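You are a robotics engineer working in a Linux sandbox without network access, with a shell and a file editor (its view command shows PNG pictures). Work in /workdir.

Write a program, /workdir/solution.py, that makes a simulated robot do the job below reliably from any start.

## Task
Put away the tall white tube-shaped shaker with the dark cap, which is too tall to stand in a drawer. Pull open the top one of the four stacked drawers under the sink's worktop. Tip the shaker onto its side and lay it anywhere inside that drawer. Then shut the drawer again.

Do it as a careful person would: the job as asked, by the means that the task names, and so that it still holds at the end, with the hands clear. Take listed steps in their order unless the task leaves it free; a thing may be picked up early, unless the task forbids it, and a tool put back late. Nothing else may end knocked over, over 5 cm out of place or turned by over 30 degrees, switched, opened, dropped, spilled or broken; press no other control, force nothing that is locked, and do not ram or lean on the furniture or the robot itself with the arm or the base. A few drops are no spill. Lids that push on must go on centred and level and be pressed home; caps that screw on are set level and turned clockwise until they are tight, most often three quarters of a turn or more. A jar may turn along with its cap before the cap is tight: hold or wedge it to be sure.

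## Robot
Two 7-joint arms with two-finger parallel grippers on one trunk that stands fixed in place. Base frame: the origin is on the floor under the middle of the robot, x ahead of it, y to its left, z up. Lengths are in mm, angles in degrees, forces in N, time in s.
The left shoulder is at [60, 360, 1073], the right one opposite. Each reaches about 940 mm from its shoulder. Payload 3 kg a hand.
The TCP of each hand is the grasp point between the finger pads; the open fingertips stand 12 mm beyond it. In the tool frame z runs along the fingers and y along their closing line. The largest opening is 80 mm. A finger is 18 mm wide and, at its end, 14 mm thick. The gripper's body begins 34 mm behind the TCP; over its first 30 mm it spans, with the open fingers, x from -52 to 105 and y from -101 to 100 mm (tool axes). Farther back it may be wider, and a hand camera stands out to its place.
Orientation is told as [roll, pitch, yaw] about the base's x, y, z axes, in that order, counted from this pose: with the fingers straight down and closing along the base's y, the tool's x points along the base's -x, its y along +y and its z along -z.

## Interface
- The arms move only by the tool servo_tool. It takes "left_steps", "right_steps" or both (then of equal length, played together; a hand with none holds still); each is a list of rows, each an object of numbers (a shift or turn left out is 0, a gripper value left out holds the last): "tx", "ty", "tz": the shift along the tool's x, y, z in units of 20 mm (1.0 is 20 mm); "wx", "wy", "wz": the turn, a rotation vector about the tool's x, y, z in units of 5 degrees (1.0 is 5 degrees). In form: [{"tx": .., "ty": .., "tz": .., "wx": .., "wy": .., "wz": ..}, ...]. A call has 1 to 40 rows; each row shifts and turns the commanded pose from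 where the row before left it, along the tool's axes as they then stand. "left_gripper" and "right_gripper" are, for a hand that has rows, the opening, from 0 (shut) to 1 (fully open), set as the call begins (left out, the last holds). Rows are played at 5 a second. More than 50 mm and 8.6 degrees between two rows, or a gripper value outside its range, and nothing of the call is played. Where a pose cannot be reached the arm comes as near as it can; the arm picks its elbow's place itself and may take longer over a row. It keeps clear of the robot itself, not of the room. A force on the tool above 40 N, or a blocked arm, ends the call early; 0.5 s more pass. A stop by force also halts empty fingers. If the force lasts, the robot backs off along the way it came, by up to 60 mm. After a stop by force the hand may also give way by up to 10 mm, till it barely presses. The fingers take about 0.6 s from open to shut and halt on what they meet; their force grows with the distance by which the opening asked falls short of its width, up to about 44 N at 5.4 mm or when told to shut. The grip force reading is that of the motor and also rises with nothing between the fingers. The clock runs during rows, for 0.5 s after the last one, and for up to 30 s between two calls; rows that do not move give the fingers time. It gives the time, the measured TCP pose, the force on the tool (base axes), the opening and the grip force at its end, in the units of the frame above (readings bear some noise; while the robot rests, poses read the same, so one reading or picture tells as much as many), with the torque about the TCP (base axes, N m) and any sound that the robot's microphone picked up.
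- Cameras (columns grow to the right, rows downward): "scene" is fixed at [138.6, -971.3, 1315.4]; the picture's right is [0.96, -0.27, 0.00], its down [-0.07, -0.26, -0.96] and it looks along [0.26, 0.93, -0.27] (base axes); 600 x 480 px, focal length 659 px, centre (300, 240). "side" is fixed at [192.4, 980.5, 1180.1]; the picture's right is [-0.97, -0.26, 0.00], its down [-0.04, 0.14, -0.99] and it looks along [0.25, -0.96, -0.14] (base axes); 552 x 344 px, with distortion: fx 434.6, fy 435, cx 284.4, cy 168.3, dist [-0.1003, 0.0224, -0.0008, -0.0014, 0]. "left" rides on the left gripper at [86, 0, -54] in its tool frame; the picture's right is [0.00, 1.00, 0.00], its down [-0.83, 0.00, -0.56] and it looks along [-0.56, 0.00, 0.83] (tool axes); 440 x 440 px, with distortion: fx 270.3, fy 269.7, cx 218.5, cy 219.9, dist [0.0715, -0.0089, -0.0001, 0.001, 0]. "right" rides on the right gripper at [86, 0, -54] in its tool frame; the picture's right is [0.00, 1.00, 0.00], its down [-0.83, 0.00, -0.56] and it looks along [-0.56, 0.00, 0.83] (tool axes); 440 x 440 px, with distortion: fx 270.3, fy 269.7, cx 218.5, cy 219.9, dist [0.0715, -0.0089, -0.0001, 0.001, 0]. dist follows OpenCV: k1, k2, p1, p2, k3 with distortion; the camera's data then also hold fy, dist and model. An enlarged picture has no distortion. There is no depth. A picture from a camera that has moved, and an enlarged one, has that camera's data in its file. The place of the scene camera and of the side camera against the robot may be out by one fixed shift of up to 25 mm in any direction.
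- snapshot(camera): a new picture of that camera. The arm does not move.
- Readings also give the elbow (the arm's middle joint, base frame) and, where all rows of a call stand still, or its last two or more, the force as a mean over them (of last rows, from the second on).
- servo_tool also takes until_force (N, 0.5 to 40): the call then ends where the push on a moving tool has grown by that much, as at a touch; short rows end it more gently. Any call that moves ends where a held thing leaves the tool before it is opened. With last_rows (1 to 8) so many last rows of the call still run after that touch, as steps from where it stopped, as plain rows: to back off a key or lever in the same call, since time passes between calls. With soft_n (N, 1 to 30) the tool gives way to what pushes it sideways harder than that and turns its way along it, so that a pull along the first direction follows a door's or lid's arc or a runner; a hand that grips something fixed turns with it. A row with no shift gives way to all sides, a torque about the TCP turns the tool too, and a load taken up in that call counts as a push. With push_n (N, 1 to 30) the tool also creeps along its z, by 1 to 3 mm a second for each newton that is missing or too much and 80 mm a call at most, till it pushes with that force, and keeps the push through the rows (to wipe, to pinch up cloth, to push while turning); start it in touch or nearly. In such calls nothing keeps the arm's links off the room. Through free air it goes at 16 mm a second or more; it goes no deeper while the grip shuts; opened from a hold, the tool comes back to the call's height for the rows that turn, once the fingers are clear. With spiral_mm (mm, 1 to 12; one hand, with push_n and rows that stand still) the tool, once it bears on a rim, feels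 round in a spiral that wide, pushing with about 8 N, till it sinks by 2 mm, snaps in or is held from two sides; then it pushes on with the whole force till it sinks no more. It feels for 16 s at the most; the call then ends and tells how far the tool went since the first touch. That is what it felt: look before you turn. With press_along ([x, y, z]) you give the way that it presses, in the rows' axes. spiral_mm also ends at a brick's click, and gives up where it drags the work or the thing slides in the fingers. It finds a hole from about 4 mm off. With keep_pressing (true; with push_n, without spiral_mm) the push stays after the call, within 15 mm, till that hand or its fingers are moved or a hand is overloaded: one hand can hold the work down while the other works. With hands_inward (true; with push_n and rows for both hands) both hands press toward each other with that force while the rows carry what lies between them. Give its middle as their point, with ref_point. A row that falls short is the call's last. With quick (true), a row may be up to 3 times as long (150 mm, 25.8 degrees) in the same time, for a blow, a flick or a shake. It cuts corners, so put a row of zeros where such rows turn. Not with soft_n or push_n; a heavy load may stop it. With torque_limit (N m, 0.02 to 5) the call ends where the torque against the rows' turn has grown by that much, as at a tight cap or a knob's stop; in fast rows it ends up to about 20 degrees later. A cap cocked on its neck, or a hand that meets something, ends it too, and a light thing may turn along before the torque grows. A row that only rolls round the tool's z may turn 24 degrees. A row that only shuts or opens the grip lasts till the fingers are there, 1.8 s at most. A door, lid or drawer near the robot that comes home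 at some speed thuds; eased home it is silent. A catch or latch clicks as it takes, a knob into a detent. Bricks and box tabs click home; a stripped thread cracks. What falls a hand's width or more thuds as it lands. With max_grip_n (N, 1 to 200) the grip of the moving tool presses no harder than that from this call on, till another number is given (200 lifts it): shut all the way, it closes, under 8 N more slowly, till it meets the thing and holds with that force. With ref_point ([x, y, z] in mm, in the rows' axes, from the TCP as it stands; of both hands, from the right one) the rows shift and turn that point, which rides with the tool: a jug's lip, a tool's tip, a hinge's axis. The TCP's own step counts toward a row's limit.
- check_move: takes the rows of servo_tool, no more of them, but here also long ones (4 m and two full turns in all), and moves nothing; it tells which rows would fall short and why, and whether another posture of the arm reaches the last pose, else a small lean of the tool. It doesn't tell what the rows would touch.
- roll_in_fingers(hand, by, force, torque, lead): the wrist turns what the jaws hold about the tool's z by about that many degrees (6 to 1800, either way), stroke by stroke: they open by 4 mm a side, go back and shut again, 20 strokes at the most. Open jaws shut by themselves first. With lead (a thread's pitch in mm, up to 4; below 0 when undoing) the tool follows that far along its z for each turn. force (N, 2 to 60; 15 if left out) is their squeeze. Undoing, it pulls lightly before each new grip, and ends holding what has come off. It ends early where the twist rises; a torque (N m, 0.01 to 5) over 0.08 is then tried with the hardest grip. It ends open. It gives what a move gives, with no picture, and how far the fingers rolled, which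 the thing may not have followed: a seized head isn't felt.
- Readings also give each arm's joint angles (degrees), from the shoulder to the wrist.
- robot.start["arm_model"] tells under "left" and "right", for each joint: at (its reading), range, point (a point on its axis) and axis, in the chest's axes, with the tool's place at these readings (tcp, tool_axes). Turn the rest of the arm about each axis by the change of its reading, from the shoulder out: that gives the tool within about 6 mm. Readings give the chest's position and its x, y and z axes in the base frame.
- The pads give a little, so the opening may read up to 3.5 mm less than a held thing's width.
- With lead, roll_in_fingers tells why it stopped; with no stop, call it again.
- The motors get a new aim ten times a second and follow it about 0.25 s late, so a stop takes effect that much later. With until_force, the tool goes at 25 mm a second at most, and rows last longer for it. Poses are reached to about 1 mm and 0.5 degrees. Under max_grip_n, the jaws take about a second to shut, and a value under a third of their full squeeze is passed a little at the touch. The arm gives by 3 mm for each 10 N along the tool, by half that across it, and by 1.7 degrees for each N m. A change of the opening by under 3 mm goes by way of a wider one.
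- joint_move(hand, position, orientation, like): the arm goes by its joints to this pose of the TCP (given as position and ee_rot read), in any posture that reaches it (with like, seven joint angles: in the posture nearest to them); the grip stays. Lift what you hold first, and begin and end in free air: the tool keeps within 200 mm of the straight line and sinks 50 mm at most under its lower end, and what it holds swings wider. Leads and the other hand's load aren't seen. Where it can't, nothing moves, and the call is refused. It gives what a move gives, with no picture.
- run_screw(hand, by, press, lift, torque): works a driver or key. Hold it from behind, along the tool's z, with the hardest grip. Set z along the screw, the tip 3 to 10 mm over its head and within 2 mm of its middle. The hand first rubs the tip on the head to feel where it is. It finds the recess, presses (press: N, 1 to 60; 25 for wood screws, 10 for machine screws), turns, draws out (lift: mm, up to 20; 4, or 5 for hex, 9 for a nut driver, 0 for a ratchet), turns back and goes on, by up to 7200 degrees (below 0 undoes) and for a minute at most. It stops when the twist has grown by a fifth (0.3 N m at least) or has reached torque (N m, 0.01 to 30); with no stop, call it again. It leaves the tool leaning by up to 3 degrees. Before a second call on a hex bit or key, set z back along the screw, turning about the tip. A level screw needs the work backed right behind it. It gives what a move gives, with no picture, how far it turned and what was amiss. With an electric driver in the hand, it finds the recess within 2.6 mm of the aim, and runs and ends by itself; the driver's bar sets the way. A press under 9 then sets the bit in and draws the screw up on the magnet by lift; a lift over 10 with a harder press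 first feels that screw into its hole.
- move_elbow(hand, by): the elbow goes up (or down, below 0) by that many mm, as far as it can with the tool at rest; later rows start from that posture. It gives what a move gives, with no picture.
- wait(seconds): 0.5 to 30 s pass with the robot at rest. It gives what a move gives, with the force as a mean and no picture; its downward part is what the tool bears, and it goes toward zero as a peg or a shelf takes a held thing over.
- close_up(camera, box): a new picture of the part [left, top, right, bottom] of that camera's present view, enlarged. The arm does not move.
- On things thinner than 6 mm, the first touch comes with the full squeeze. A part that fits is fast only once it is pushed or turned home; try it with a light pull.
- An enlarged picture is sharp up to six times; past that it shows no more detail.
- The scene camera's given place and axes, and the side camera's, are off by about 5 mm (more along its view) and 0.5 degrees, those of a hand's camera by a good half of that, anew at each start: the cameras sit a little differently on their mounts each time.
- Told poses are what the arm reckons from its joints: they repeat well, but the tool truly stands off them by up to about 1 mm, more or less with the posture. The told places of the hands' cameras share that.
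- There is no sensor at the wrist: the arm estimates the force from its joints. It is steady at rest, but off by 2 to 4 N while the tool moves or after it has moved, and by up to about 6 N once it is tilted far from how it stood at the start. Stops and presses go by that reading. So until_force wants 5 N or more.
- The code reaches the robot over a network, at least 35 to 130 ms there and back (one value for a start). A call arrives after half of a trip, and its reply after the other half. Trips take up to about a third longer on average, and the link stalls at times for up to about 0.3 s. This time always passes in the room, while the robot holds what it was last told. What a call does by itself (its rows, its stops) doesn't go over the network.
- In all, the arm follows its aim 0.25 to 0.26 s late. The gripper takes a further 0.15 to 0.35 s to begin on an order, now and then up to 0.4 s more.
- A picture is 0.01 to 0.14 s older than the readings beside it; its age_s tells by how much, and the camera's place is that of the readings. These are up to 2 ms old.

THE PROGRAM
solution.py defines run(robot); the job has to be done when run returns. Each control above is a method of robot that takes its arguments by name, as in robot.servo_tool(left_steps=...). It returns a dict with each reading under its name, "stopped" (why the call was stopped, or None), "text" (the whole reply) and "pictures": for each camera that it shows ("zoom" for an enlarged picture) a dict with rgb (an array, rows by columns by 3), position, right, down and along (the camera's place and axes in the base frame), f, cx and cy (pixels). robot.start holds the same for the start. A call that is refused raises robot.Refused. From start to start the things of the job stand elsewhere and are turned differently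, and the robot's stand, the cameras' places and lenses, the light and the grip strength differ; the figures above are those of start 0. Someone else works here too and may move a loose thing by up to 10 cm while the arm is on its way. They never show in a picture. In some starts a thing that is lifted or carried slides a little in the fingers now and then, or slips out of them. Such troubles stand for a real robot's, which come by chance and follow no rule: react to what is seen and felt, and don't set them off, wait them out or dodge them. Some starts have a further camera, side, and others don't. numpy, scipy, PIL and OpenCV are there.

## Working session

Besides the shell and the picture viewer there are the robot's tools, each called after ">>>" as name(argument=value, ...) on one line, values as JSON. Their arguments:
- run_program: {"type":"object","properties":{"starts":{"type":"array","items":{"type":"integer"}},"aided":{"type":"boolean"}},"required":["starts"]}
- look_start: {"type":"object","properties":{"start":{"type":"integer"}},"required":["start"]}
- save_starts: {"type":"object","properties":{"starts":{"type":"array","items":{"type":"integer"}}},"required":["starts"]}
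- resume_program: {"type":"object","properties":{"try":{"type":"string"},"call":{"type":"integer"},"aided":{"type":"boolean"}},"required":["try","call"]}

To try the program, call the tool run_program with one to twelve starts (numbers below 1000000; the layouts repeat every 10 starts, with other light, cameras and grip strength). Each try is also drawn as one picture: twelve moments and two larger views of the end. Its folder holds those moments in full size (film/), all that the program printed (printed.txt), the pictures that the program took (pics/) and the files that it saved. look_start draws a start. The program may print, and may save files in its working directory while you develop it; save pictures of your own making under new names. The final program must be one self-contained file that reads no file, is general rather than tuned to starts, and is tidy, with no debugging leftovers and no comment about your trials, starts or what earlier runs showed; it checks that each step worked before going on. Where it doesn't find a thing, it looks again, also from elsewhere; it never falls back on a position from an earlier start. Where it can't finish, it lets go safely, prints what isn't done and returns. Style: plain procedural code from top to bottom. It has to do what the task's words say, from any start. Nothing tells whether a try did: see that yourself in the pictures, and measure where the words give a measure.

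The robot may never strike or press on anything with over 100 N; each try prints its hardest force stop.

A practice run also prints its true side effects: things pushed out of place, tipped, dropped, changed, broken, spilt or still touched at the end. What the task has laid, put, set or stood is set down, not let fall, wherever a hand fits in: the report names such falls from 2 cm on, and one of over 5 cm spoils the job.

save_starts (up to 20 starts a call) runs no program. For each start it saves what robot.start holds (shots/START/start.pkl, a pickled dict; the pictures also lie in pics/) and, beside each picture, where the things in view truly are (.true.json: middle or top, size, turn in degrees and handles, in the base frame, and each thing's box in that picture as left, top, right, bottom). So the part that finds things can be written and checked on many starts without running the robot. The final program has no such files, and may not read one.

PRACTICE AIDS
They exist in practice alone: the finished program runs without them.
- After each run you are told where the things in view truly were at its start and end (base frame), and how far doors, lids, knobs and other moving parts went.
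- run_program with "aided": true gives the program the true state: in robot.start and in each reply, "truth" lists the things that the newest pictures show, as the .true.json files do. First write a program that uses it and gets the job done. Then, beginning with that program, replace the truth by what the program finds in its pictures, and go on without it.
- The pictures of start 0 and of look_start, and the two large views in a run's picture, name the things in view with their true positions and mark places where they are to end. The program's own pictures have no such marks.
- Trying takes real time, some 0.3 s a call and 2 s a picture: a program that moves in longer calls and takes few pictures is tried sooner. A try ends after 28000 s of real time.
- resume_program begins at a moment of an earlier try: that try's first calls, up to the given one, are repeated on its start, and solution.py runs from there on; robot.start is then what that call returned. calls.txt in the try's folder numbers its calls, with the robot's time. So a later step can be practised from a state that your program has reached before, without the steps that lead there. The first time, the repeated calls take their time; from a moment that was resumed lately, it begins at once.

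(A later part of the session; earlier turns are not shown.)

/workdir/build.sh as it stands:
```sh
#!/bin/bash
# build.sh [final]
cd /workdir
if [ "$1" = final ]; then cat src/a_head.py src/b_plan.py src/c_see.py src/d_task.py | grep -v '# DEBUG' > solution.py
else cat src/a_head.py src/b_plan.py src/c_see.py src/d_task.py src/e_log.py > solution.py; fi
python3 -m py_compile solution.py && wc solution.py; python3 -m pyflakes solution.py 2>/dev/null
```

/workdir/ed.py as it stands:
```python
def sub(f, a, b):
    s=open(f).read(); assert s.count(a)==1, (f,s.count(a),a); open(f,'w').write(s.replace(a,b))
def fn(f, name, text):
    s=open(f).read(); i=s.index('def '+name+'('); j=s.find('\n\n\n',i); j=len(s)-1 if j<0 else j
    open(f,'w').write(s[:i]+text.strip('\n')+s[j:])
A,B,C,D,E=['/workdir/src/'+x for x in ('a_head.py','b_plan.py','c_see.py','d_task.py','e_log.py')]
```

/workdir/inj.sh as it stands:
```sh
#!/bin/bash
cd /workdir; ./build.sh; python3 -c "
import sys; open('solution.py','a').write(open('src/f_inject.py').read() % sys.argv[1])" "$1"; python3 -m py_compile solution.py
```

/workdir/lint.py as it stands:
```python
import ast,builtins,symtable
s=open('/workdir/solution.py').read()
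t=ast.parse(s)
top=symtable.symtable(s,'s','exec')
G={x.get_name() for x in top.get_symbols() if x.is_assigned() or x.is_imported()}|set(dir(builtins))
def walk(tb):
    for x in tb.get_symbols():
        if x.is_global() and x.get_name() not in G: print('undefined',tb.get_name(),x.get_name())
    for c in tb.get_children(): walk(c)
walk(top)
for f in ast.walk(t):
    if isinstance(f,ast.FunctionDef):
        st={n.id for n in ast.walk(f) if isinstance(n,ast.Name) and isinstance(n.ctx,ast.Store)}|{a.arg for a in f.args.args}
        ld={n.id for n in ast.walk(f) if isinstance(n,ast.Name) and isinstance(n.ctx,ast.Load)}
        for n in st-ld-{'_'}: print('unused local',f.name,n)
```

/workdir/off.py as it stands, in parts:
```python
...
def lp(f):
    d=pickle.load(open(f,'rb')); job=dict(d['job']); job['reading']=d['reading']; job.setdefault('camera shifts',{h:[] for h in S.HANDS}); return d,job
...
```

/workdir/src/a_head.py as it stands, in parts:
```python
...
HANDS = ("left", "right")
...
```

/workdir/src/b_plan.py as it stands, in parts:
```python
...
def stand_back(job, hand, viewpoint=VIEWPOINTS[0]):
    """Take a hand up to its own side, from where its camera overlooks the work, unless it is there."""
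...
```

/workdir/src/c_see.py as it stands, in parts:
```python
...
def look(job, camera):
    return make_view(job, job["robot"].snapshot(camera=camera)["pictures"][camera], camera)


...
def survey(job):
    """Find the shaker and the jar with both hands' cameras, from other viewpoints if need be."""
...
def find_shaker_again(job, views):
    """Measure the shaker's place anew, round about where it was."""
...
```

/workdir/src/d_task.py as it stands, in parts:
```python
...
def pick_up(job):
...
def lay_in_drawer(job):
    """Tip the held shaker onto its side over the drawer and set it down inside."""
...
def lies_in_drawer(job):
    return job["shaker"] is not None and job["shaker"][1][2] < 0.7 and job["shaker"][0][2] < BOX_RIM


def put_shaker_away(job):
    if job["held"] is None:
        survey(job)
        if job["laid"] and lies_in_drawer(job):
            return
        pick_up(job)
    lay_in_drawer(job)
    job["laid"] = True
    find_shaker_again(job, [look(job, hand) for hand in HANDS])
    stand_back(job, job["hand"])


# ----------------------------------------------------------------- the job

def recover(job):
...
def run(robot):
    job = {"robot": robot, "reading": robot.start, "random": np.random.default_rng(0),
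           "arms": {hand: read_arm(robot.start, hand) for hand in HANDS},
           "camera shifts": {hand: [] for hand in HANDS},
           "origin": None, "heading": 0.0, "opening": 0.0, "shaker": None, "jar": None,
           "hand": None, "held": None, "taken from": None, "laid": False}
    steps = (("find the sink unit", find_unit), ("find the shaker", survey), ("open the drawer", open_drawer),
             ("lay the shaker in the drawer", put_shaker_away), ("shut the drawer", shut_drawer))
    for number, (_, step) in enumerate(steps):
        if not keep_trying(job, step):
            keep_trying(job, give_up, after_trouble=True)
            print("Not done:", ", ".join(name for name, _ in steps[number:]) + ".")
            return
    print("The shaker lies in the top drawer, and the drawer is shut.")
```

>>> run_program(starts=[180,181,182,183,184,185,186,187,188,189], aided=true)

```text
start 180: the program ran to its end; ended at 234 s after 145 calls; force stops 0; side effects: none; picture: runs/023_start180/film.png
truly, at the start (base frame, mm): top sink unit drawer middle [825.0, -29.0, 778.0], slid to 0.0 (shut 0.0, open 475.0); garlic powder shaker middle [731.0, 117.0, 994.0], turned 116.0 degrees; garlic shaker flip lid middle [732.0, 118.0, 1084.0], turned to -0.0 degrees (shut 0.0, open 135.0); garlic shaker cap middle [731.0, 117.0, 1071.0], turned 116.0 degrees; lid middle [800.0, -43.0, 993.0], turned 90.0 degrees; mustard jar middle [800.0, -43.0, 953.0], turned 90.0 degrees
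truly, at the end (base frame, mm): top sink unit drawer middle [825.0, -29.0, 778.0], slid to 0.1 (shut 0.0, open 475.0); garlic powder shaker middle [795.0, -70.0, 787.0], turned -141.0 degrees
truly, parts that move: top sink unit drawer slides from 0 (shut) to 475 (open) mm: 0 at the start, 0 to 300.2 on the way, 0.1 at the end; garlic shaker flip lid turns from 0 (shut) to 135 (open) degrees: -0 at the start, -0 to -0 on the way, -0 at the end; second sink unit drawer slides from 0 (shut) to 475 (open) mm: 0 at the start, 0 to 0 on the way, 0 at the end; third sink unit drawer slides from 0 (shut) to 475 (open) mm: 0 at the start, 0 to 0 on the way, 0 at the end
fault ('leg', 1.01) /workdir/runs/023_start180
The shaker lies in the top drawer, and the drawer is shut.

start 181: the program ran to its end; ended at 239 s after 144 calls; force stops 0; side effects: none; picture: runs/023_start181/film.png
truly, at the start (base frame, mm): top sink unit drawer middle [875.0, -178.0, 778.0], slid to 0.0 (shut 0.0, open 475.0); garlic powder shaker middle [906.0, 27.0, 994.0], turned 41.0 degrees; garlic shaker flip lid middle [907.0, 26.0, 1084.0], turned to -0.0 degrees (shut 0.0, open 135.0); garlic shaker cap middle [906.0, 27.0, 1071.0], turned 41.0 degrees; lid middle [919.0, -280.0, 993.0], turned 90.0 degrees; mustard jar middle [919.0, -280.0, 953.0], turned 90.0 degrees
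truly, at the end (base frame, mm): top sink unit drawer middle [875.0, -178.0, 778.0], slid to 0.1 (shut 0.0, open 475.0); garlic powder shaker middle [808.0, -184.0, 786.0], turned 141.0 degrees
truly, parts that move: top sink unit drawer slides from 0 (shut) to 475 (open) mm: 0 at the start, 0 to 299.6 on the way, 0.1 at the end; garlic shaker flip lid turns from 0 (shut) to 135 (open) degrees: -0 at the start, -0 to -0 on the way, 0 at the end; second sink unit drawer slides from 0 (shut) to 475 (open) mm: 0 at the start, 0 to 0 on the way, 0 at the end; third sink unit drawer slides from 0 (shut) to 475 (open) mm: 0 at the start, 0 to 0 on the way, 0 at the end
fault ('leg', 0.2) /workdir/runs/023_start181
Trouble: the shaker slipped out of the fingers.
The shaker lies in the top drawer, and the drawer is shut.

start 182: the program ran to its end; ended at 136 s after 73 calls; force stops 0; side effects: garlic shaker flap was changed; picture: runs/023_start182/film.png
truly, at the start (base frame, mm): top sink unit drawer middle [851.0, 669.0, 778.0], slid to 0.0 (shut 0.0, open 475.0); garlic powder shaker middle [767.0, 503.0, 994.0], turned 32.0 degrees
truly, at the end (base frame, mm): top sink unit drawer middle [640.0, 458.0, 778.0], slid to 299.0 (shut 0.0, open 475.0); garlic powder shaker middle [667.0, 403.0, 786.0], turned -139.0 degrees; top sink unit drawer inside top [686.0, 504.0, 760.0], turned -45.0 degrees
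truly, parts that move: top sink unit drawer slides from 0 (shut) to 475 (open) mm: 0 at the start, 0 to 299 on the way, 299 at the end; garlic shaker flip lid turns from 0 (shut) to 135 (open) degrees: -0 at the start, -0 to 100.1 on the way, 100.1 at the end; second sink unit drawer slides from 0 (shut) to 475 (open) mm: 0 at the start, 0 to 0 on the way, 0 at the end; third sink unit drawer slides from 0 (shut) to 475 (open) mm: 0 at the start, 0 to 0 on the way, 0 at the end
fault ('leg', 1.01) /workdir/runs/023_start182
Trouble: the left arm stopped on its way: stopped (left hand): the held thing left the tool; the commanded pose is now the measured one.
Trouble: no clear way was found to the shaker.
Trouble: no clear way was found to the shaker.
Trouble: no clear way was found to the shaker.
Trouble: no clear way was found to the shaker.
Trouble: no clear way was found to the shaker.
Not done: lay the shaker in the drawer, shut the drawer.

start 183: the program ran to its end; ended at 303 s after 188 calls; force stops 0; side effects: none; picture: runs/023_start183/film.png
truly, at the start (base frame, mm): top sink unit drawer middle [725.0, -129.0, 778.0], slid to 0.0 (shut 0.0, open 475.0); garlic powder shaker middle [856.0, 213.0, 994.0], turned 70.0 degrees; garlic shaker flip lid middle [857.0, 213.0, 1084.0], turned to -0.0 degrees (shut 0.0, open 135.0); garlic shaker cap middle [856.0, 213.0, 1071.0], turned 70.0 degrees; lid middle [888.0, -230.0, 993.0], turned 90.0 degrees; mustard jar middle [888.0, -230.0, 953.0], turned 90.0 degrees
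truly, at the end (base frame, mm): top sink unit drawer middle [725.0, -129.0, 778.0], slid to 0.0 (shut 0.0, open 475.0); garlic powder shaker middle [660.0, 12.0, 786.0], turned -41.0 degrees
truly, parts that move: top sink unit drawer slides from 0 (shut) to 475 (open) mm: 0 at the start, 0 to 299.4 on the way, 0 at the end; garlic shaker flip lid turns from 0 (shut) to 135 (open) degrees: -0 at the start, -0 to -0 on the way, 0 at the end; second sink unit drawer slides from 0 (shut) to 475 (open) mm: 0 at the start, 0 to 0 on the way, 0 at the end; third sink unit drawer slides from 0 (shut) to 475 (open) mm: 0 at the start, 0 to 0 on the way, 0 at the end; tap spout turns from 0 (shut) to 60 (open) degrees: 0 at the start, 0 to 0 on the way, 0 at the end; tap lever turns from 0 (shut) to 40 (open) degrees: -0 at the start, -0 to -0 on the way, -0 at the end
fault ('leg', 0.9) /workdir/runs/023_start183
Trouble: the shaker slipped out of the fingers.
Trouble: the left arm stopped on its way: stopped (left hand): the held thing left the tool; the commanded pose is now the measured one.
The shaker lies in the top drawer, and the drawer is shut.

start 184: the program ran to its end; ended at 230 s after 138 calls; force stops 0; side effects: none; picture: runs/023_start184/film.png
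truly, at the start (base frame, mm): top sink unit drawer middle [775.0, -179.0, 778.0], slid to 0.0 (shut 0.0, open 475.0); garlic powder shaker middle [889.0, 70.0, 994.0], turned 36.0 degrees; garlic shaker flip lid middle [890.0, 69.0, 1084.0], turned to -0.0 degrees (shut 0.0, open 135.0); garlic shaker cap middle [889.0, 70.0, 1071.0], turned 36.0 degrees; lid middle [909.0, -280.0, 993.0], turned 90.0 degrees; mustard jar middle [909.0, -280.0, 953.0], turned 90.0 degrees
truly, at the end (base frame, mm): top sink unit drawer middle [775.0, -179.0, 778.0], slid to 0.1 (shut 0.0, open 475.0); garlic powder shaker middle [712.0, -281.0, 786.0], turned 141.0 degrees
truly, parts that move: top sink unit drawer slides from 0 (shut) to 475 (open) mm: 0 at the start, 0 to 298.7 on the way, 0.1 at the end; garlic shaker flip lid turns from 0 (shut) to 135 (open) degrees: -0 at the start, -0 to -0 on the way, 0 at the end; second sink unit drawer slides from 0 (shut) to 475 (open) mm: 0 at the start, 0 to 0 on the way, 0 at the end; third sink unit drawer slides from 0 (shut) to 475 (open) mm: 0 at the start, 0 to 0 on the way, 0 at the end
fault ('moved', (40, -70)) /workdir/runs/023_start184
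The shaker lies in the top drawer, and the drawer is shut.

start 185: the program ran to its end; ended at 137 s after 75 calls; force stops 0; side effects: garlic shaker was dropped, not set down; picture: runs/023_start185/film.png
truly, at the start (base frame, mm): top sink unit drawer middle [851.0, 669.0, 778.0], slid to 0.0 (shut 0.0, open 475.0); garlic powder shaker middle [767.0, 795.0, 994.0], turned 78.0 degrees
truly, at the end (base frame, mm): top sink unit drawer middle [639.0, 457.0, 778.0], slid to 299.9 (shut 0.0, open 475.0); garlic powder shaker middle [646.0, 414.0, 786.0], turned 54.0 degrees; top sink unit drawer inside top [686.0, 504.0, 760.0], turned -45.0 degrees
truly, parts that move: top sink unit drawer slides from 0 (shut) to 475 (open) mm: 0 at the start, 0 to 299.9 on the way, 299.9 at the end; garlic shaker flip lid turns from 0 (shut) to 135 (open) degrees: -0 at the start, -0 to -0 on the way, 0 at the end; second sink unit drawer slides from 0 (shut) to 475 (open) mm: 0 at the start, 0 to 0 on the way, 0 at the end; third sink unit drawer slides from 0 (shut) to 475 (open) mm: 0 at the start, 0 to 0 on the way, 0 at the end
fault ('leg', 0.5) /workdir/runs/023_start185
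Trouble: the shaker slipped out of the fingers.
Trouble: no clear way was found to the shaker.
Trouble: no clear way was found to the shaker.
Trouble: no clear way was found to the shaker.
Trouble: no clear way was found to the shaker.
Trouble: no clear way was found to the shaker.
Not done: lay the shaker in the drawer, shut the drawer.

start 186: the program ran to its end; ended at 218 s after 128 calls; force stops 0; side effects: none; picture: runs/023_start186/film.png
truly, at the start (base frame, mm): top sink unit drawer middle [1075.0, -129.0, 778.0], slid to 0.0 (shut 0.0, open 475.0); garlic powder shaker middle [898.0, 24.0, 994.0], turned -22.0 degrees; garlic shaker flip lid middle [898.0, 23.0, 1084.0], turned to -0.0 degrees (shut 0.0, open 135.0); garlic shaker cap middle [898.0, 24.0, 1071.0], turned -22.0 degrees
truly, at the end (base frame, mm): top sink unit drawer middle [1075.0, -129.0, 778.0], slid to 0.2 (shut 0.0, open 475.0); garlic powder shaker middle [1014.0, -132.0, 786.0], turned -50.0 degrees
truly, parts that move: top sink unit drawer slides from 0 (shut) to 475 (open) mm: 0 at the start, 0 to 299.9 on the way, 0.2 at the end; garlic shaker flip lid turns from 0 (shut) to 135 (open) degrees: -0 at the start, -0 to -0 on the way, 0 at the end; second sink unit drawer slides from 0 (shut) to 475 (open) mm: 0 at the start, 0 to 0 on the way, 0 at the end; third sink unit drawer slides from 0 (shut) to 475 (open) mm: 0 at the start, 0 to 0 on the way, 0 at the end
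fault ('descent', 2) /workdir/runs/023_start186
Trouble: the shaker slipped out.
The shaker lies in the top drawer, and the drawer is shut.

start 187: the program ran to its end; ended at 272 s after 161 calls; force stops 0; side effects: none; picture: runs/023_start187/film.png
truly, at the start (base frame, mm): top sink unit drawer middle [775.0, -179.0, 778.0], slid to 0.0 (shut 0.0, open 475.0); garlic powder shaker middle [755.0, 147.0, 994.0], turned 123.0 degrees; garlic shaker flip lid middle [756.0, 148.0, 1084.0], turned to -0.0 degrees (shut 0.0, open 135.0); garlic shaker cap middle [755.0, 147.0, 1071.0], turned 123.0 degrees; lid middle [750.0, -86.0, 993.0], turned 90.0 degrees; mustard jar middle [750.0, -86.0, 953.0], turned 90.0 degrees
truly, at the end (base frame, mm): top sink unit drawer middle [775.0, -179.0, 778.0], slid to 0.0 (shut 0.0, open 475.0); garlic powder shaker middle [713.0, -284.0, 786.0], turned 131.0 degrees
truly, parts that move: top sink unit drawer slides from 0 (shut) to 475 (open) mm: 0 at the start, 0 to 299.7 on the way, 0 at the end; garlic shaker flip lid turns from 0 (shut) to 135 (open) degrees: -0 at the start, -0 to 0.3 on the way, 0 at the end; second sink unit drawer slides from 0 (shut) to 475 (open) mm: 0 at the start, 0 to 0 on the way, 0 at the end; third sink unit drawer slides from 0 (shut) to 475 (open) mm: 0 at the start, 0 to 0 on the way, 0 at the end; tap spout turns from 0 (shut) to 60 (open) degrees: 0 at the start, 0 to 0 on the way, 0 at the end; tap lever turns from 0 (shut) to 40 (open) degrees: -0 at the start, -0 to -0 on the way, -0 at the end
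fault ('leg', 1.01) /workdir/runs/023_start187
Trouble: the shaker slipped out of the fingers.
The shaker lies in the top drawer, and the drawer is shut.

start 188: the program ran to its end; ended at 191 s after 117 calls; force stops 0; side effects: none; picture: runs/023_start188/film.png
truly, at the start (base frame, mm): top sink unit drawer middle [705.0, -250.0, 778.0], slid to 0.0 (shut 0.0, open 475.0); garlic powder shaker middle [834.0, -139.0, 994.0], turned -39.0 degrees; lid middle [715.0, -205.0, 993.0], turned 45.0 degrees; mustard jar middle [715.0, -205.0, 953.0], turned 45.0 degrees; garlic shaker flip lid middle [834.0, -140.0, 1084.0], turned to -0.0 degrees (shut 0.0, open 135.0); garlic shaker cap middle [834.0, -139.0, 1071.0], turned -39.0 degrees
truly, at the end (base frame, mm): top sink unit drawer middle [705.0, -250.0, 778.0], slid to 0.0 (shut 0.0, open 475.0); garlic powder shaker middle [759.0, -85.0, 786.0], turned 80.0 degrees
truly, parts that move: top sink unit drawer slides from 0 (shut) to 475 (open) mm: 0 at the start, 0 to 251.9 on the way, 0 at the end; garlic shaker flip lid turns from 0 (shut) to 135 (open) degrees: -0 at the start, -0 to -0 on the way, 0 at the end; second sink unit drawer slides from 0 (shut) to 475 (open) mm: 0 at the start, 0 to 0 on the way, 0 at the end; third sink unit drawer slides from 0 (shut) to 475 (open) mm: 0 at the start, 0 to 0 on the way, 0 at the end
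fault ('leg', 0.2) /workdir/runs/023_start188
Trouble: the shaker slipped out of the fingers.
The shaker lies in the top drawer, and the drawer is shut.

start 189: the program ran to its end; ended at 152 s after 80 calls; force stops 0; side effects: none; picture: runs/023_start189/film.png
truly, at the start (base frame, mm): top sink unit drawer middle [925.0, -128.0, 778.0], slid to 0.0 (shut 0.0, open 475.0); garlic powder shaker middle [898.0, 173.0, 994.0], turned -93.0 degrees; garlic shaker flip lid middle [897.0, 173.0, 1084.0], turned to -0.0 degrees (shut 0.0, open 135.0); garlic shaker cap middle [898.0, 173.0, 1071.0], turned -93.0 degrees
truly, at the end (base frame, mm): top sink unit drawer middle [626.0, -128.0, 778.0], slid to 299.1 (shut 0.0, open 475.0); garlic powder shaker middle [955.0, 69.0, 936.0], turned -166.0 degrees; top sink unit drawer inside top [692.0, -128.0, 760.0], turned -90.0 degrees
truly, parts that move: top sink unit drawer slides from 0 (shut) to 475 (open) mm: 0 at the start, 0 to 299.1 on the way, 299.1 at the end; garlic shaker flip lid turns from 0 (shut) to 135 (open) degrees: -0 at the start, -0 to -0 on the way, 0 at the end; second sink unit drawer slides from 0 (shut) to 475 (open) mm: 0 at the start, 0 to 0 on the way, 0 at the end; third sink unit drawer slides from 0 (shut) to 475 (open) mm: 0 at the start, 0 to 0 on the way, 0 at the end
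fault ('leg', 1.01) /workdir/runs/023_start189
Trouble: the shaker slipped out of the fingers.
Trouble: no clear way was found to the shaker.
Trouble: no clear way was found to the shaker.
Trouble: no clear way was found to the shaker.
Trouble: no clear way was found to the shaker.
Trouble: no clear way was found to the shaker.
Not done: lay the shaker in the drawer, shut the drawer.
```

```bash
cd /workdir && python3 - <<'E'
from ed import *
fn(D,'put_shaker_away','''
def put_shaker_away(job):
    """Take the shaker and lay it in the drawer; if it has fallen in, one try is made at laying it down properly."""
    if job["held"] is None:
        survey(job)
        if job["may stay"] and lies_in_drawer(job):
            return
        job["may stay"] = lies_in_drawer(job)
        pick_up(job)
    lay_in_drawer(job)
    job["may stay"] = True
    find_shaker_again(job, [look(job, hand) for hand in HANDS])
    stand_back(job, job["hand"])
''')
sub(D,'"laid": False','"may stay": False')
E
for f in runs/*/printed.txt; do if ! grep -q '^fault' $f; then grep -H -iE 'slip|left the tool|did not come up' $f; fi; done | cut -c1-170; ls runs | wc -l; grep -E "INJECT|TROUBLE|true move|grasp|HELDERR|max_grip_n': 200" runs/023_start183/log.txt | cut -c1-190; echo; grep -E "INJECT|TROUBLE|true move|grasp|HELDERR|max_grip_n': 200" runs/023_start189/log.txt | cut -c1-190
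```

```text
runs/008_start13/printed.txt:stopped in row 3 (left hand): the held thing left the tool; the commanded pose is now the measured one 54.2 34.2 44.3 [347.0, -128.6, 796.1] 
runs/019_start200/printed.txt:Trouble: the shaker did not come up with the hand.
128
9.3 grasp left 0 0.0 88.0 [0.9 0.4 0. ] {'left': np.float64(11.642202538410158), 'right': np.float64(25.924530758772217)}
10.3    101.9 servo_tool left {'left_steps': 7, 'left_gripper': 0.0, 'max_grip_n': 200} [853.2 211.3 998. ] gap 52.9 22.8 [1.3, 1.0, 1.1] 
10.3    true move garlic powder shaker [856.0, 213.0, 994.0] [856.0, 213.0, 1024.0] 0
11.0    true held [-87.7   0.5   2.8] [100.   0.  -0.] HELDERR 2.1
12.8 INJECT drop [ 306.5  191.4 1071.9] [13.5 52.6 84. ]
12.8 TROUBLE the shaker slipped out of the fingers
13.1    true move garlic powder shaker [856.0, 212.0, 1024.0] [892.0, 81.0, 936.0] 90
17.8 grasp left 0 -22.0 78.0 [ 0.4 -0.  -0.9] {'left': np.float64(11.291747954738273), 'right': np.float64(27.510919488166937)}
19.4    155.4 servo_tool left {'left_steps': 7, 'left_gripper': 0.0, 'max_grip_n': 200} [886.8  78.7 941.2] gap 51.5 22.9 [0.5, 0.2, 6.2] 
19.4    true move garlic powder shaker [892.0, 81.0, 936.0] [894.0, 80.0, 964.0] 90
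20.1    true held [-74.3  -0.5 -24.4] [92.8  0.8 37.2] HELDERR 5.2
21.9 TROUBLE the left arm stopped on its way: stopped (left hand): the held thing left the tool; the commanded pose is now the measured one
22.2    true move garlic powder shaker [893.0, 80.0, 964.0] [854.0, -115.0, 936.0] 90
26.7 grasp right 0 -12.0 78.0 [ 0.3 -0.2 -0.9] {'left': np.float64(11.503057866821537), 'right': np.float64(24.880914279922333)}
28.4    197.1 servo_tool right {'right_steps': 7, 'right_gripper': 0.0, 'max_grip_n': 200} [ 847.6 -118.5  939.5] gap 51.8 22.8 [-1.3, 0.3, 1.4] 
28.4    true move garlic powder shaker [854.0, -115.0, 936.0] [855.0, -116.0, 966.0] 90
29.2    true held [-75.4   1.3 -11.9] [97.9 -2.1 20.1] HELDERR 5.4
30.2    true move garlic powder shaker [855.0, -116.0, 966.0] [353.0, 17.0, 960.0] 92
30.9    true held [-76.6   1.2 -11.8] [98.  -1.8 19.8] HELDERR 6.9
31.0    true move garlic powder shaker [354.0, 17.0, 960.0] [361.0, 12.0, 786.0] 90
32.6    true move garlic powder shaker [361.0, 12.0, 786.0] [510.0, 12.0, 786.0] 90
33.6    true move garlic powder shaker [510.0, 12.0, 786.0] [660.0, 12.0, 786.0] 90

9.1 grasp left 0 0.0 88.0 [ 0.7 -0.7  0. ] {'left': np.float64(12.81357077504392), 'right': np.float64(9.140237716290939)}
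10.2    76.7 servo_tool left {'left_steps': 7, 'left_gripper': 0.0, 'max_grip_n': 200} [896.5 176.  998.7] gap 52.6 45.3 [-5.0, -0.4, 1.3] 
10.2    true move garlic powder shaker [898.0, 173.0, 994.0] [899.0, 174.0, 1024.0] 0
10.9    true held [-88.7  -0.    3.7] [100.  -0.  -0.] HELDERR 1.9
12.4 INJECT drop [ 191.1  288.4 1078.1] [-28.4 -45.7  84.3]
12.4 TROUBLE the shaker slipped out of the fingers
12.6    true move garlic powder shaker [899.0, 174.0, 1024.0] [955.0, 69.0, 936.0] 90
18.2 TROUBLE no clear way was found to the shaker
23.8 TROUBLE no clear way was found to the shaker
29.3 TROUBLE no clear way was found to the shaker
34.6 TROUBLE no clear way was found to the shaker
40.1 TROUBLE no clear way was found to the shaker
```

```bash
cd /workdir && grep -E "INJECT|TROUBLE|true move|grasp|HELDERR|max_grip_n': 200|joint_move" runs/023_start182/log.txt | cut -c1-220 | head -12; echo; grep -A12 "true held \[-74.3" runs/023_start183/log.txt | cut -c1-260;  grep -B3 -A3 "left the tool" runs/023_start183/log.txt | cut -c1-260; grep -E "^(8[0-9]|9[0-9]|10[0-9]) " runs/023_start183/calls.txt | tr '\n' ';'
```

```text
7.3 grasp left 0 0.0 88.0 [0.6 0.8 0. ] {'left': np.float64(8.84213247627832), 'right': 500}
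8.3    64.8 servo_tool left {'left_steps': 7, 'left_gripper': 0.0, 'max_grip_n': 200} [764.9 499.3 997.5] gap 52.8 39.0 [1.8, -0.1, -2.1] 
8.3    true move garlic powder shaker [767.0, 503.0, 994.0] [767.0, 503.0, 1023.0] 0
9.1    true held [-87.7   0.6   3.9] [100.    0.1  -0.1] HELDERR 2.6
10.8 INJECT drop [ -13.4  -65.2 1095.1] [-11.7  34.6  93.1]
10.8    80.9 joint_move left {'hand': 'left'} [591.3 412.7 965.6] gap 0.0 20.3 [-0.6, -2.1, -0.5] stopped (left hand): the held thing left the tool; the commanded pose is now the measured 
10.8 TROUBLE the left arm stopped on its way: stopped (left hand): the held thing left the tool; the commanded pose is now the measured one
11.1    true move garlic powder shaker [767.0, 503.0, 1023.0] [667.0, 403.0, 786.0] 90
16.0 TROUBLE no clear way was found to the shaker
21.0 TROUBLE no clear way was found to the shaker
26.1 TROUBLE no clear way was found to the shaker
31.1 TROUBLE no clear way was found to the shaker

20.1    true held [-74.3  -0.5 -24.4] [92.8  0.8 37.2] HELDERR 5.2
21.9 plan the drawer 1491 15.0 left 164 [ 69.9  16.   -7.5 113.2 -18.9  60.2 -56.7] True
21.9    route left room 25.9 25.9 48.1 at 0 [[24.5, 62.1, -9.6, 44.6, -1.1, 49.7, -127.0], [43.7, 50.9, -13.3, 49.5, -12.6, 63.3, -110.4], [44.7, 38.0, -18.1, 80.9, -17.5, 60.6, -98.7], [54.3, 24.6, -10.9, 93.8, -18.9, 64.5, -82.7], [69.9, 16.0, -7.5, 113.2, -
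21.9    161.4 joint_move left {'hand': 'left'} [ 760.8  -93.2 1067.8] gap 0.0 11.9 [0.2, 0.3, 1.5] stopped (left hand): the held thing left the tool; the commanded pose is now the measured 
21.9 TROUBLE the left arm stopped on its way: stopped (left hand): the held thing left the tool; the commanded pose is now the measured one
21.9    165.0 wait right {'seconds': 3} [ 417.5 -351.5 1312.1] gap 79.9 0.1 [2.5, -1.8, -0.5] 
21.9    167.6 servo_tool left {'left_steps': 7, 'left_gripper': 1.0} [ 760.8  -93.2 1067.8] gap 79.9 0.1 [0.5, 0.5, 1.5] 
21.9    169.2 servo_tool left {'left_steps': 5} [ 728.3 -102.1 1130. ] gap 79.9 0.1 [0.5, 1.1, 1.2] 
22.2 plan a viewpoint 534 17.0 left 6 [ 46.6 -59.  -26.7 130.5 -11.7  78.3 -24.4] True
22.2    route left room 161.9 161.9 194.8 at 0 [[46.7, 44.7, -14.1, 51.0, -13.1, 68.5, -110.0], [46.6, -59.0, -26.7, 130.5, -11.7, 78.3, -24.4]]
22.2    true move garlic powder shaker [893.0, 80.0, 964.0] [854.0, -115.0, 936.0] 90
22.2 picture 33 left
22.2 pads left [0.5 0.5 1.6] 0.75
20.1    true held [-74.3  -0.5 -24.4] [92.8  0.8 37.2] HELDERR 5.2
21.9 plan the drawer 1491 15.0 left 164 [ 69.9  16.   -7.5 113.2 -18.9  60.2 -56.7] True
21.9    route left room 25.9 25.9 48.1 at 0 [[24.5, 62.1, -9.6, 44.6, -1.1, 49.7, -127.0], [43.7, 50.9, -13.3, 49.5, -12.6, 63.3, -110.4], [44.7, 38.0, -18.1, 80.9, -17.5, 60.6, -98.7], [54.3, 24.6, -10.9, 93.8, -18.9, 64.5, -82.7], [69.9, 16.0, -7.5, 113.2, -
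21.9    161.4 joint_move left {'hand': 'left'} [ 760.8  -93.2 1067.8] gap 0.0 11.9 [0.2, 0.3, 1.5] stopped (left hand): the held thing left the tool; the commanded pose is now the measured 
21.9 TROUBLE the left arm stopped on its way: stopped (left hand): the held thing left the tool; the commanded pose is now the measured one
21.9    165.0 wait right {'seconds': 3} [ 417.5 -351.5 1312.1] gap 79.9 0.1 [2.5, -1.8, -0.5] 
21.9    167.6 servo_tool left {'left_steps': 7, 'left_gripper': 1.0} [ 760.8  -93.2 1067.8] gap 79.9 0.1 [0.5, 0.5, 1.5] 
21.9    169.2 servo_tool left {'left_steps': 5} [ 728.3 -102.1 1130. ] gap 79.9 0.1 [0.5, 1.1, 1.2] 
80 127.2 s joint_move;81 128.4 s joint_move;82 129.5 s joint_move;83 131.4 s joint_move;84 132.4 s joint_move;85 134.3 s joint_move;86 135.4 s joint_move;87 135.4 s snapshot;88 135.7 s snapshot;89 142.0 s joint_move;90 144.4 s joint_move;91 146.1 s joint_move;92 146.2 s snapshot;93 146.6 s snapshot;94 148.3 s servo_tool;95 148.4 s snapshot;96 148.8 s snapshot;97 150.6 s servo_tool;98 150.6 s snapshot;99 151.0 s snapshot;100 153.0 s servo_tool;101 155.4 s servo_tool;102 156.8 s servo_tool;103 156.8 s snapshot;104 156.9 s snapshot;105 161.4 s joint_move;106 165.0 s wait;107 167.6 s servo_tool;108 169.2 s servo_tool;109 171.1 s joint_move;
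```

```bash
cd /workdir && ./inj.sh '[("leg",1.01),("leg",0.9),("moved",(40,-70)),("leg",0.5),("descent",2),("leg",1.01),("leg",0.2)]'
```

```text
 1229  7999 62022 solution.py
```

>>> run_program(starts=[182,185,181,195], aided=true)

```text
start 182: the program ran to its end; ended at 285 s after 170 calls; force stops 0; side effects: garlic shaker was dropped, not set down; picture: runs/024_start182/film.png
truly, at the start (base frame, mm): top sink unit drawer middle [851.0, 669.0, 778.0], slid to 0.0 (shut 0.0, open 475.0); garlic powder shaker middle [767.0, 503.0, 994.0], turned 32.0 degrees
truly, at the end (base frame, mm): top sink unit drawer middle [639.0, 457.0, 778.0], slid to 300.6 (shut 0.0, open 475.0); garlic powder shaker middle [773.0, 310.0, 824.0], turned 58.0 degrees; top sink unit drawer inside top [685.0, 503.0, 760.0], turned -45.0 degrees
truly, parts that move: top sink unit drawer slides from 0 (shut) to 475 (open) mm: 0 at the start, 0 to 300.6 on the way, 300.6 at the end; garlic shaker flip lid turns from 0 (shut) to 135 (open) degrees: -0 at the start, -0 to -0 on the way, -0 at the end; second sink unit drawer slides from 0 (shut) to 475 (open) mm: 0 at the start, 0 to 0 on the way, 0 at the end; third sink unit drawer slides from 0 (shut) to 475 (open) mm: 0 at the start, 0 to 0 on the way, 0 at the end
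fault ('leg', 1.01) /workdir/runs/024_start182
Trouble: the shaker slipped out of the fingers.
Trouble: the shaker is nowhere to be seen.
Trouble: the shaker is nowhere to be seen.
Trouble: the shaker is nowhere to be seen.
Trouble: the shaker is nowhere to be seen.
Trouble: the shaker is nowhere to be seen.
Not done: lay the shaker in the drawer, shut the drawer.

start 185: the program ran to its end; ended at 184 s after 114 calls; force stops 0; side effects: none; picture: runs/024_start185/film.png
truly, at the start (base frame, mm): top sink unit drawer middle [851.0, 669.0, 778.0], slid to 0.0 (shut 0.0, open 475.0); garlic powder shaker middle [767.0, 795.0, 994.0], turned 78.0 degrees
truly, at the end (base frame, mm): top sink unit drawer middle [851.0, 669.0, 778.0], slid to 0.0 (shut 0.0, open 475.0); garlic powder shaker middle [817.0, 617.0, 786.0], turned -179.0 degrees
truly, parts that move: top sink unit drawer slides from 0 (shut) to 475 (open) mm: 0 at the start, 0 to 300.6 on the way, 0 at the end; garlic shaker flip lid turns from 0 (shut) to 135 (open) degrees: -0 at the start, -0 to -0 on the way, 0 at the end; second sink unit drawer slides from 0 (shut) to 475 (open) mm: 0 at the start, 0 to 0 on the way, 0 at the end; third sink unit drawer slides from 0 (shut) to 475 (open) mm: 0 at the start, 0 to 0 on the way, 0 at the end
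fault ('leg', 0.5) /workdir/runs/024_start185
Trouble: the shaker slipped out of the fingers.
The shaker lies in the top drawer, and the drawer is shut.

start 181: the program ran to its end; ended at 297 s after 177 calls; force stops 0; side effects: none; picture: runs/024_start181/film.png
truly, at the start (base frame, mm): top sink unit drawer middle [875.0, -178.0, 778.0], slid to 0.0 (shut 0.0, open 475.0); garlic powder shaker middle [906.0, 27.0, 994.0], turned 41.0 degrees; garlic shaker flip lid middle [907.0, 26.0, 1084.0], turned to -0.0 degrees (shut 0.0, open 135.0); garlic shaker cap middle [906.0, 27.0, 1071.0], turned 41.0 degrees; lid middle [919.0, -280.0, 993.0], turned 90.0 degrees; mustard jar middle [919.0, -280.0, 953.0], turned 90.0 degrees
truly, at the end (base frame, mm): top sink unit drawer middle [576.0, -178.0, 778.0], slid to 298.9 (shut 0.0, open 475.0); garlic powder shaker middle [457.0, -390.0, 835.0], turned 165.0 degrees; top sink unit drawer inside top [642.0, -178.0, 760.0], turned -90.0 degrees
truly, parts that move: top sink unit drawer slides from 0 (shut) to 475 (open) mm: 0 at the start, 0 to 298.9 on the way, 298.9 at the end; garlic shaker flip lid turns from 0 (shut) to 135 (open) degrees: -0 at the start, -0 to -0 on the way, -0 at the end; second sink unit drawer slides from 0 (shut) to 475 (open) mm: 0 at the start, 0 to 0 on the way, 0 at the end; third sink unit drawer slides from 0 (shut) to 475 (open) mm: 0 at the start, 0 to 0 on the way, 0 at the end
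fault ('leg', 0.2) /workdir/runs/024_start181
Trouble: the shaker slipped out of the fingers.
Trouble: the shaker is nowhere to be seen.
Trouble: the shaker is nowhere to be seen.
Trouble: the shaker is nowhere to be seen.
Trouble: the shaker is nowhere to be seen.
Trouble: the shaker is nowhere to be seen.
Not done: lay the shaker in the drawer, shut the drawer.

start 195: the program ran to its end; ended at 138 s after 72 calls; force stops 0; side effects: garlic shaker was dropped, not set down; picture: runs/024_start195/film.png
truly, at the start (base frame, mm): top sink unit drawer middle [851.0, 669.0, 778.0], slid to 0.0 (shut 0.0, open 475.0); garlic powder shaker middle [767.0, 795.0, 994.0], turned 78.0 degrees
truly, at the end (base frame, mm): top sink unit drawer middle [639.0, 457.0, 778.0], slid to 299.9 (shut 0.0, open 475.0); garlic powder shaker middle [597.0, 423.0, 786.0], turned -89.0 degrees; top sink unit drawer inside top [686.0, 504.0, 760.0], turned -45.0 degrees
truly, parts that move: top sink unit drawer slides from 0 (shut) to 475 (open) mm: 0 at the start, 0 to 299.9 on the way, 299.9 at the end; garlic shaker flip lid turns from 0 (shut) to 135 (open) degrees: -0 at the start, -0 to -0 on the way, -0 at the end; second sink unit drawer slides from 0 (shut) to 475 (open) mm: 0 at the start, 0 to 0 on the way, 0 at the end; third sink unit drawer slides from 0 (shut) to 475 (open) mm: 0 at the start, 0 to 0 on the way, 0 at the end
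fault ('leg', 0.2) /workdir/runs/024_start195
Trouble: the shaker slipped out of the fingers.
Trouble: no clear way was found to the shaker.
Trouble: no clear way was found to the shaker.
Trouble: no clear way was found to the shaker.
Trouble: no clear way was found to the shaker.
Trouble: no clear way was found to the shaker.
Not done: lay the shaker in the drawer, shut the drawer.
```

```bash
cd /workdir && ./build.sh final; python3 lint.py; awk 'length>120' solution.py; grep -n -iE "debug|log\(|truth|open\(|pickle|start [0-9]|trial" solution.py
```

```text
 1168  7540 58195 solution.py
621:            "blue": np.log(blue + 40) / 0.3, "dark": -np.log(light + 20) / 0.3, "orange": (red - blue) / light / 0.35,
```

```bash
cd /workdir && grep -E "INJECT|TROUBLE|true move|search yellow|picture" runs/024_start195/log.txt | sed -n '/INJECT/,$p' | cut -c1-150 | head -30; ls runs/024_start182/*.pkl | tail -3; grep -E "INJECT|TROUBLE|true move|search yellow|picture" runs/024_start182/log.txt | sed -n '/INJECT/,$p' | cut -c1-150 | head -18;  grep -E "INJECT|TROUBLE|true move|search yellow|picture" runs/024_start181/log.txt | sed -n '/INJECT/,$p' | cut -c1-150 | head -18
```

```text
10.9 INJECT drop [-131.7    0.7  964.2] [-100.    -0.3    0.3]
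10.9 TROUBLE the shaker slipped out of the fingers
11.1    true move garlic powder shaker [766.0, 795.0, 1024.0] [597.0, 423.0, 786.0] 90
11.1 picture 21 left
11.2 picture 22 right
11.6 search yellow 2 True 910.0 [  85.3 -137.4  910. ] [  0.   0. 100.] 0.26
11.7 search yellow 2 True 760.0 [-115.2   51.   760. ] [  0.   0. 100.] 0.18
13.4 search yellow 2 False 910.0 [ 332.2 -185.1  937. ] [-59.5 -80.4   0. ] 0.58
14.1 search yellow 2 False 760.0 [-184.6   92.4  787. ] [ 96.4 -26.6   0. ] 0.51
15.2 TROUBLE no clear way was found to the shaker
15.2 picture 23 left
15.3 picture 24 right
15.7 search yellow 2 True 910.0 [  86.7 -138.7  910. ] [  0.   0. 100.] 0.28
15.8 search yellow 2 True 760.0 [-140.8   75.2  760. ] [  0.   0. 100.] 0.16
17.8 search yellow 2 False 910.0 [ 332.9 -179.7  937. ] [-55.9 -82.9   0. ] 0.57
18.6 search yellow 2 False 760.0 [-184.4   93.   787. ] [ 96.3 -26.8   0. ] 0.53
20.2 TROUBLE no clear way was found to the shaker
20.2 picture 25 left
20.3 picture 26 right
20.7 search yellow 2 True 910.0 [  95.5 -144.9  910. ] [  0.   0. 100.] 0.26
20.7 search yellow 2 True 760.0 [-136.6   71.5  760. ] [  0.   0. 100.] 0.16
22.9 search yellow 2 False 910.0 [ 342.4 -182.5  937. ] [-59.5 -80.4   0. ] 0.62
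23.8 search yellow 2 False 760.0 [-185.2   91.9  787. ] [ 96.7 -25.5   0. ] 0.52
25.5 TROUBLE no clear way was found to the shaker
25.5 picture 27 left
25.5 picture 28 right
25.9 search yellow 2 True 910.0 [  98.2 -129.2  910. ] [  0.   0. 100.] 0.27
26.0 search yellow 2 True 760.0 [-115.9   51.2  760. ] [  0.   0. 100.] 0.18
28.2 search yellow 2 False 910.0 [ 331.7 -190.2  937. ] [-61.6 -78.8   0. ] 0.59
29.2 search yellow 2 False 760.0 [-184.3   93.1  787. ] [ 96.2 -27.4   0. ] 0.52
runs/024_start182/58_right.pkl
runs/024_start182/59_left.pkl
runs/024_start182/60_right.pkl
10.7 INJECT drop [-106.4 -140.4 1039.8] [-1.4 38.8 92.2]
10.7 TROUBLE the shaker slipped out of the fingers
11.0    true move garlic powder shaker [767.0, 502.0, 1024.0] [773.0, 310.0, 824.0] 59
11.0 picture 21 left
11.0 picture 22 right
11.4 search yellow 2 True 910.0 [  70.9 -204.9  910. ] [  0.   0. 100.] 0.22
11.5 search yellow 2 True 760.0 [-101.9 -222.6  760. ] [  0.   0. 100.] 0.31
13.5 search yellow 2 False 910.0 [ 294.5 -127.5  937. ] [-34.3 -93.9   0. ] 0.44
14.3 search yellow 2 False 760.0 [  47.8 -221.5  787. ] [-74.9 -66.3   0. ] 0.35
14.8 picture 23 left
14.9 picture 24 right
15.2 search yellow 2 True 910.0 [  42.7 -214.2  910. ] [  0.   0. 100.] 0.26
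15.2 search yellow 2 True 760.0 [ -91.5 -222.9  760. ] [  0.   0. 100.] 0.19
16.9 search yellow 2 False 910.0 [ 314.7 -141.6  937. ] [-48.3 -87.6   0. ] 0.32
17.5 search yellow 2 False 760.0 [  38.8 -225.9  787. ] [-90.2 -43.2   0. ] 0.28
18.0 picture 25 left
18.1 picture 26 right
18.4 search yellow 2 True 910.0 [  18.2 -191.2  910. ] [  0.   0. 100.] 0.33
12.7 INJECT drop [-224.9 -181.8  934. ] [67.2 73.5 -9. ]
12.7 TROUBLE the shaker slipped out of the fingers
12.9    true move garlic powder shaker [906.0, 27.0, 1024.0] [457.0, -390.0, 835.0] 126
12.9 picture 21 left
13.0 picture 22 right
13.3 search yellow 2 True 910.0 [153.2  42.4 910. ] [  0.   0. 100.] 0.23
13.4 search yellow 2 True 760.0 [-161.8 -188.6  760. ] [  0.   0. 100.] 0.21
15.0 search yellow 2 False 910.0 [401.5 -91.8 937. ] [-99.5  -9.6   0. ] 0.40
15.6 search yellow 2 False 760.0 [-186.1 -332.9  787. ] [ 8.4 99.6  0. ] 0.32
16.1 picture 23 left
16.2 picture 24 right
16.6 search yellow 2 True 910.0 [ 192.2 -101.6  910. ] [  0.   0. 100.] 0.24
16.7 search yellow 2 True 760.0 [-48.  239.9 760. ] [  0.   0. 100.] 0.17
18.8 search yellow 2 False 910.0 [396.4 -79.4 937. ] [-98.5 -17.4   0. ] 0.34
19.7 search yellow 2 False 760.0 [-13.9  71.2 787. ] [ -2.2 100.    0. ] 0.21
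20.2 picture 25 left
20.3 picture 26 right
20.7 search yellow 2 True 910.0 [ 164.4 -102.5  910. ] [  0.   0. 100.] 0.32
```

```bash
cd /workdir && python3 - <<'E'
from off import *
ims=[]
for r in ('195','182','181'):
  for n in ('21_left','22_right'):
    d,j=lp(f'runs/024_start{r}/{n}.pkl'); ims.append(cv2.putText(d['pic']['rgb'][:,:,::-1].copy(),r+n,(3,14),0,.5,(0,255,255)))
cv2.imwrite('m.png',np.vstack([np.hstack(ims[i::2]) for i in (0,1)]))
E
```

```text
(no output)
```

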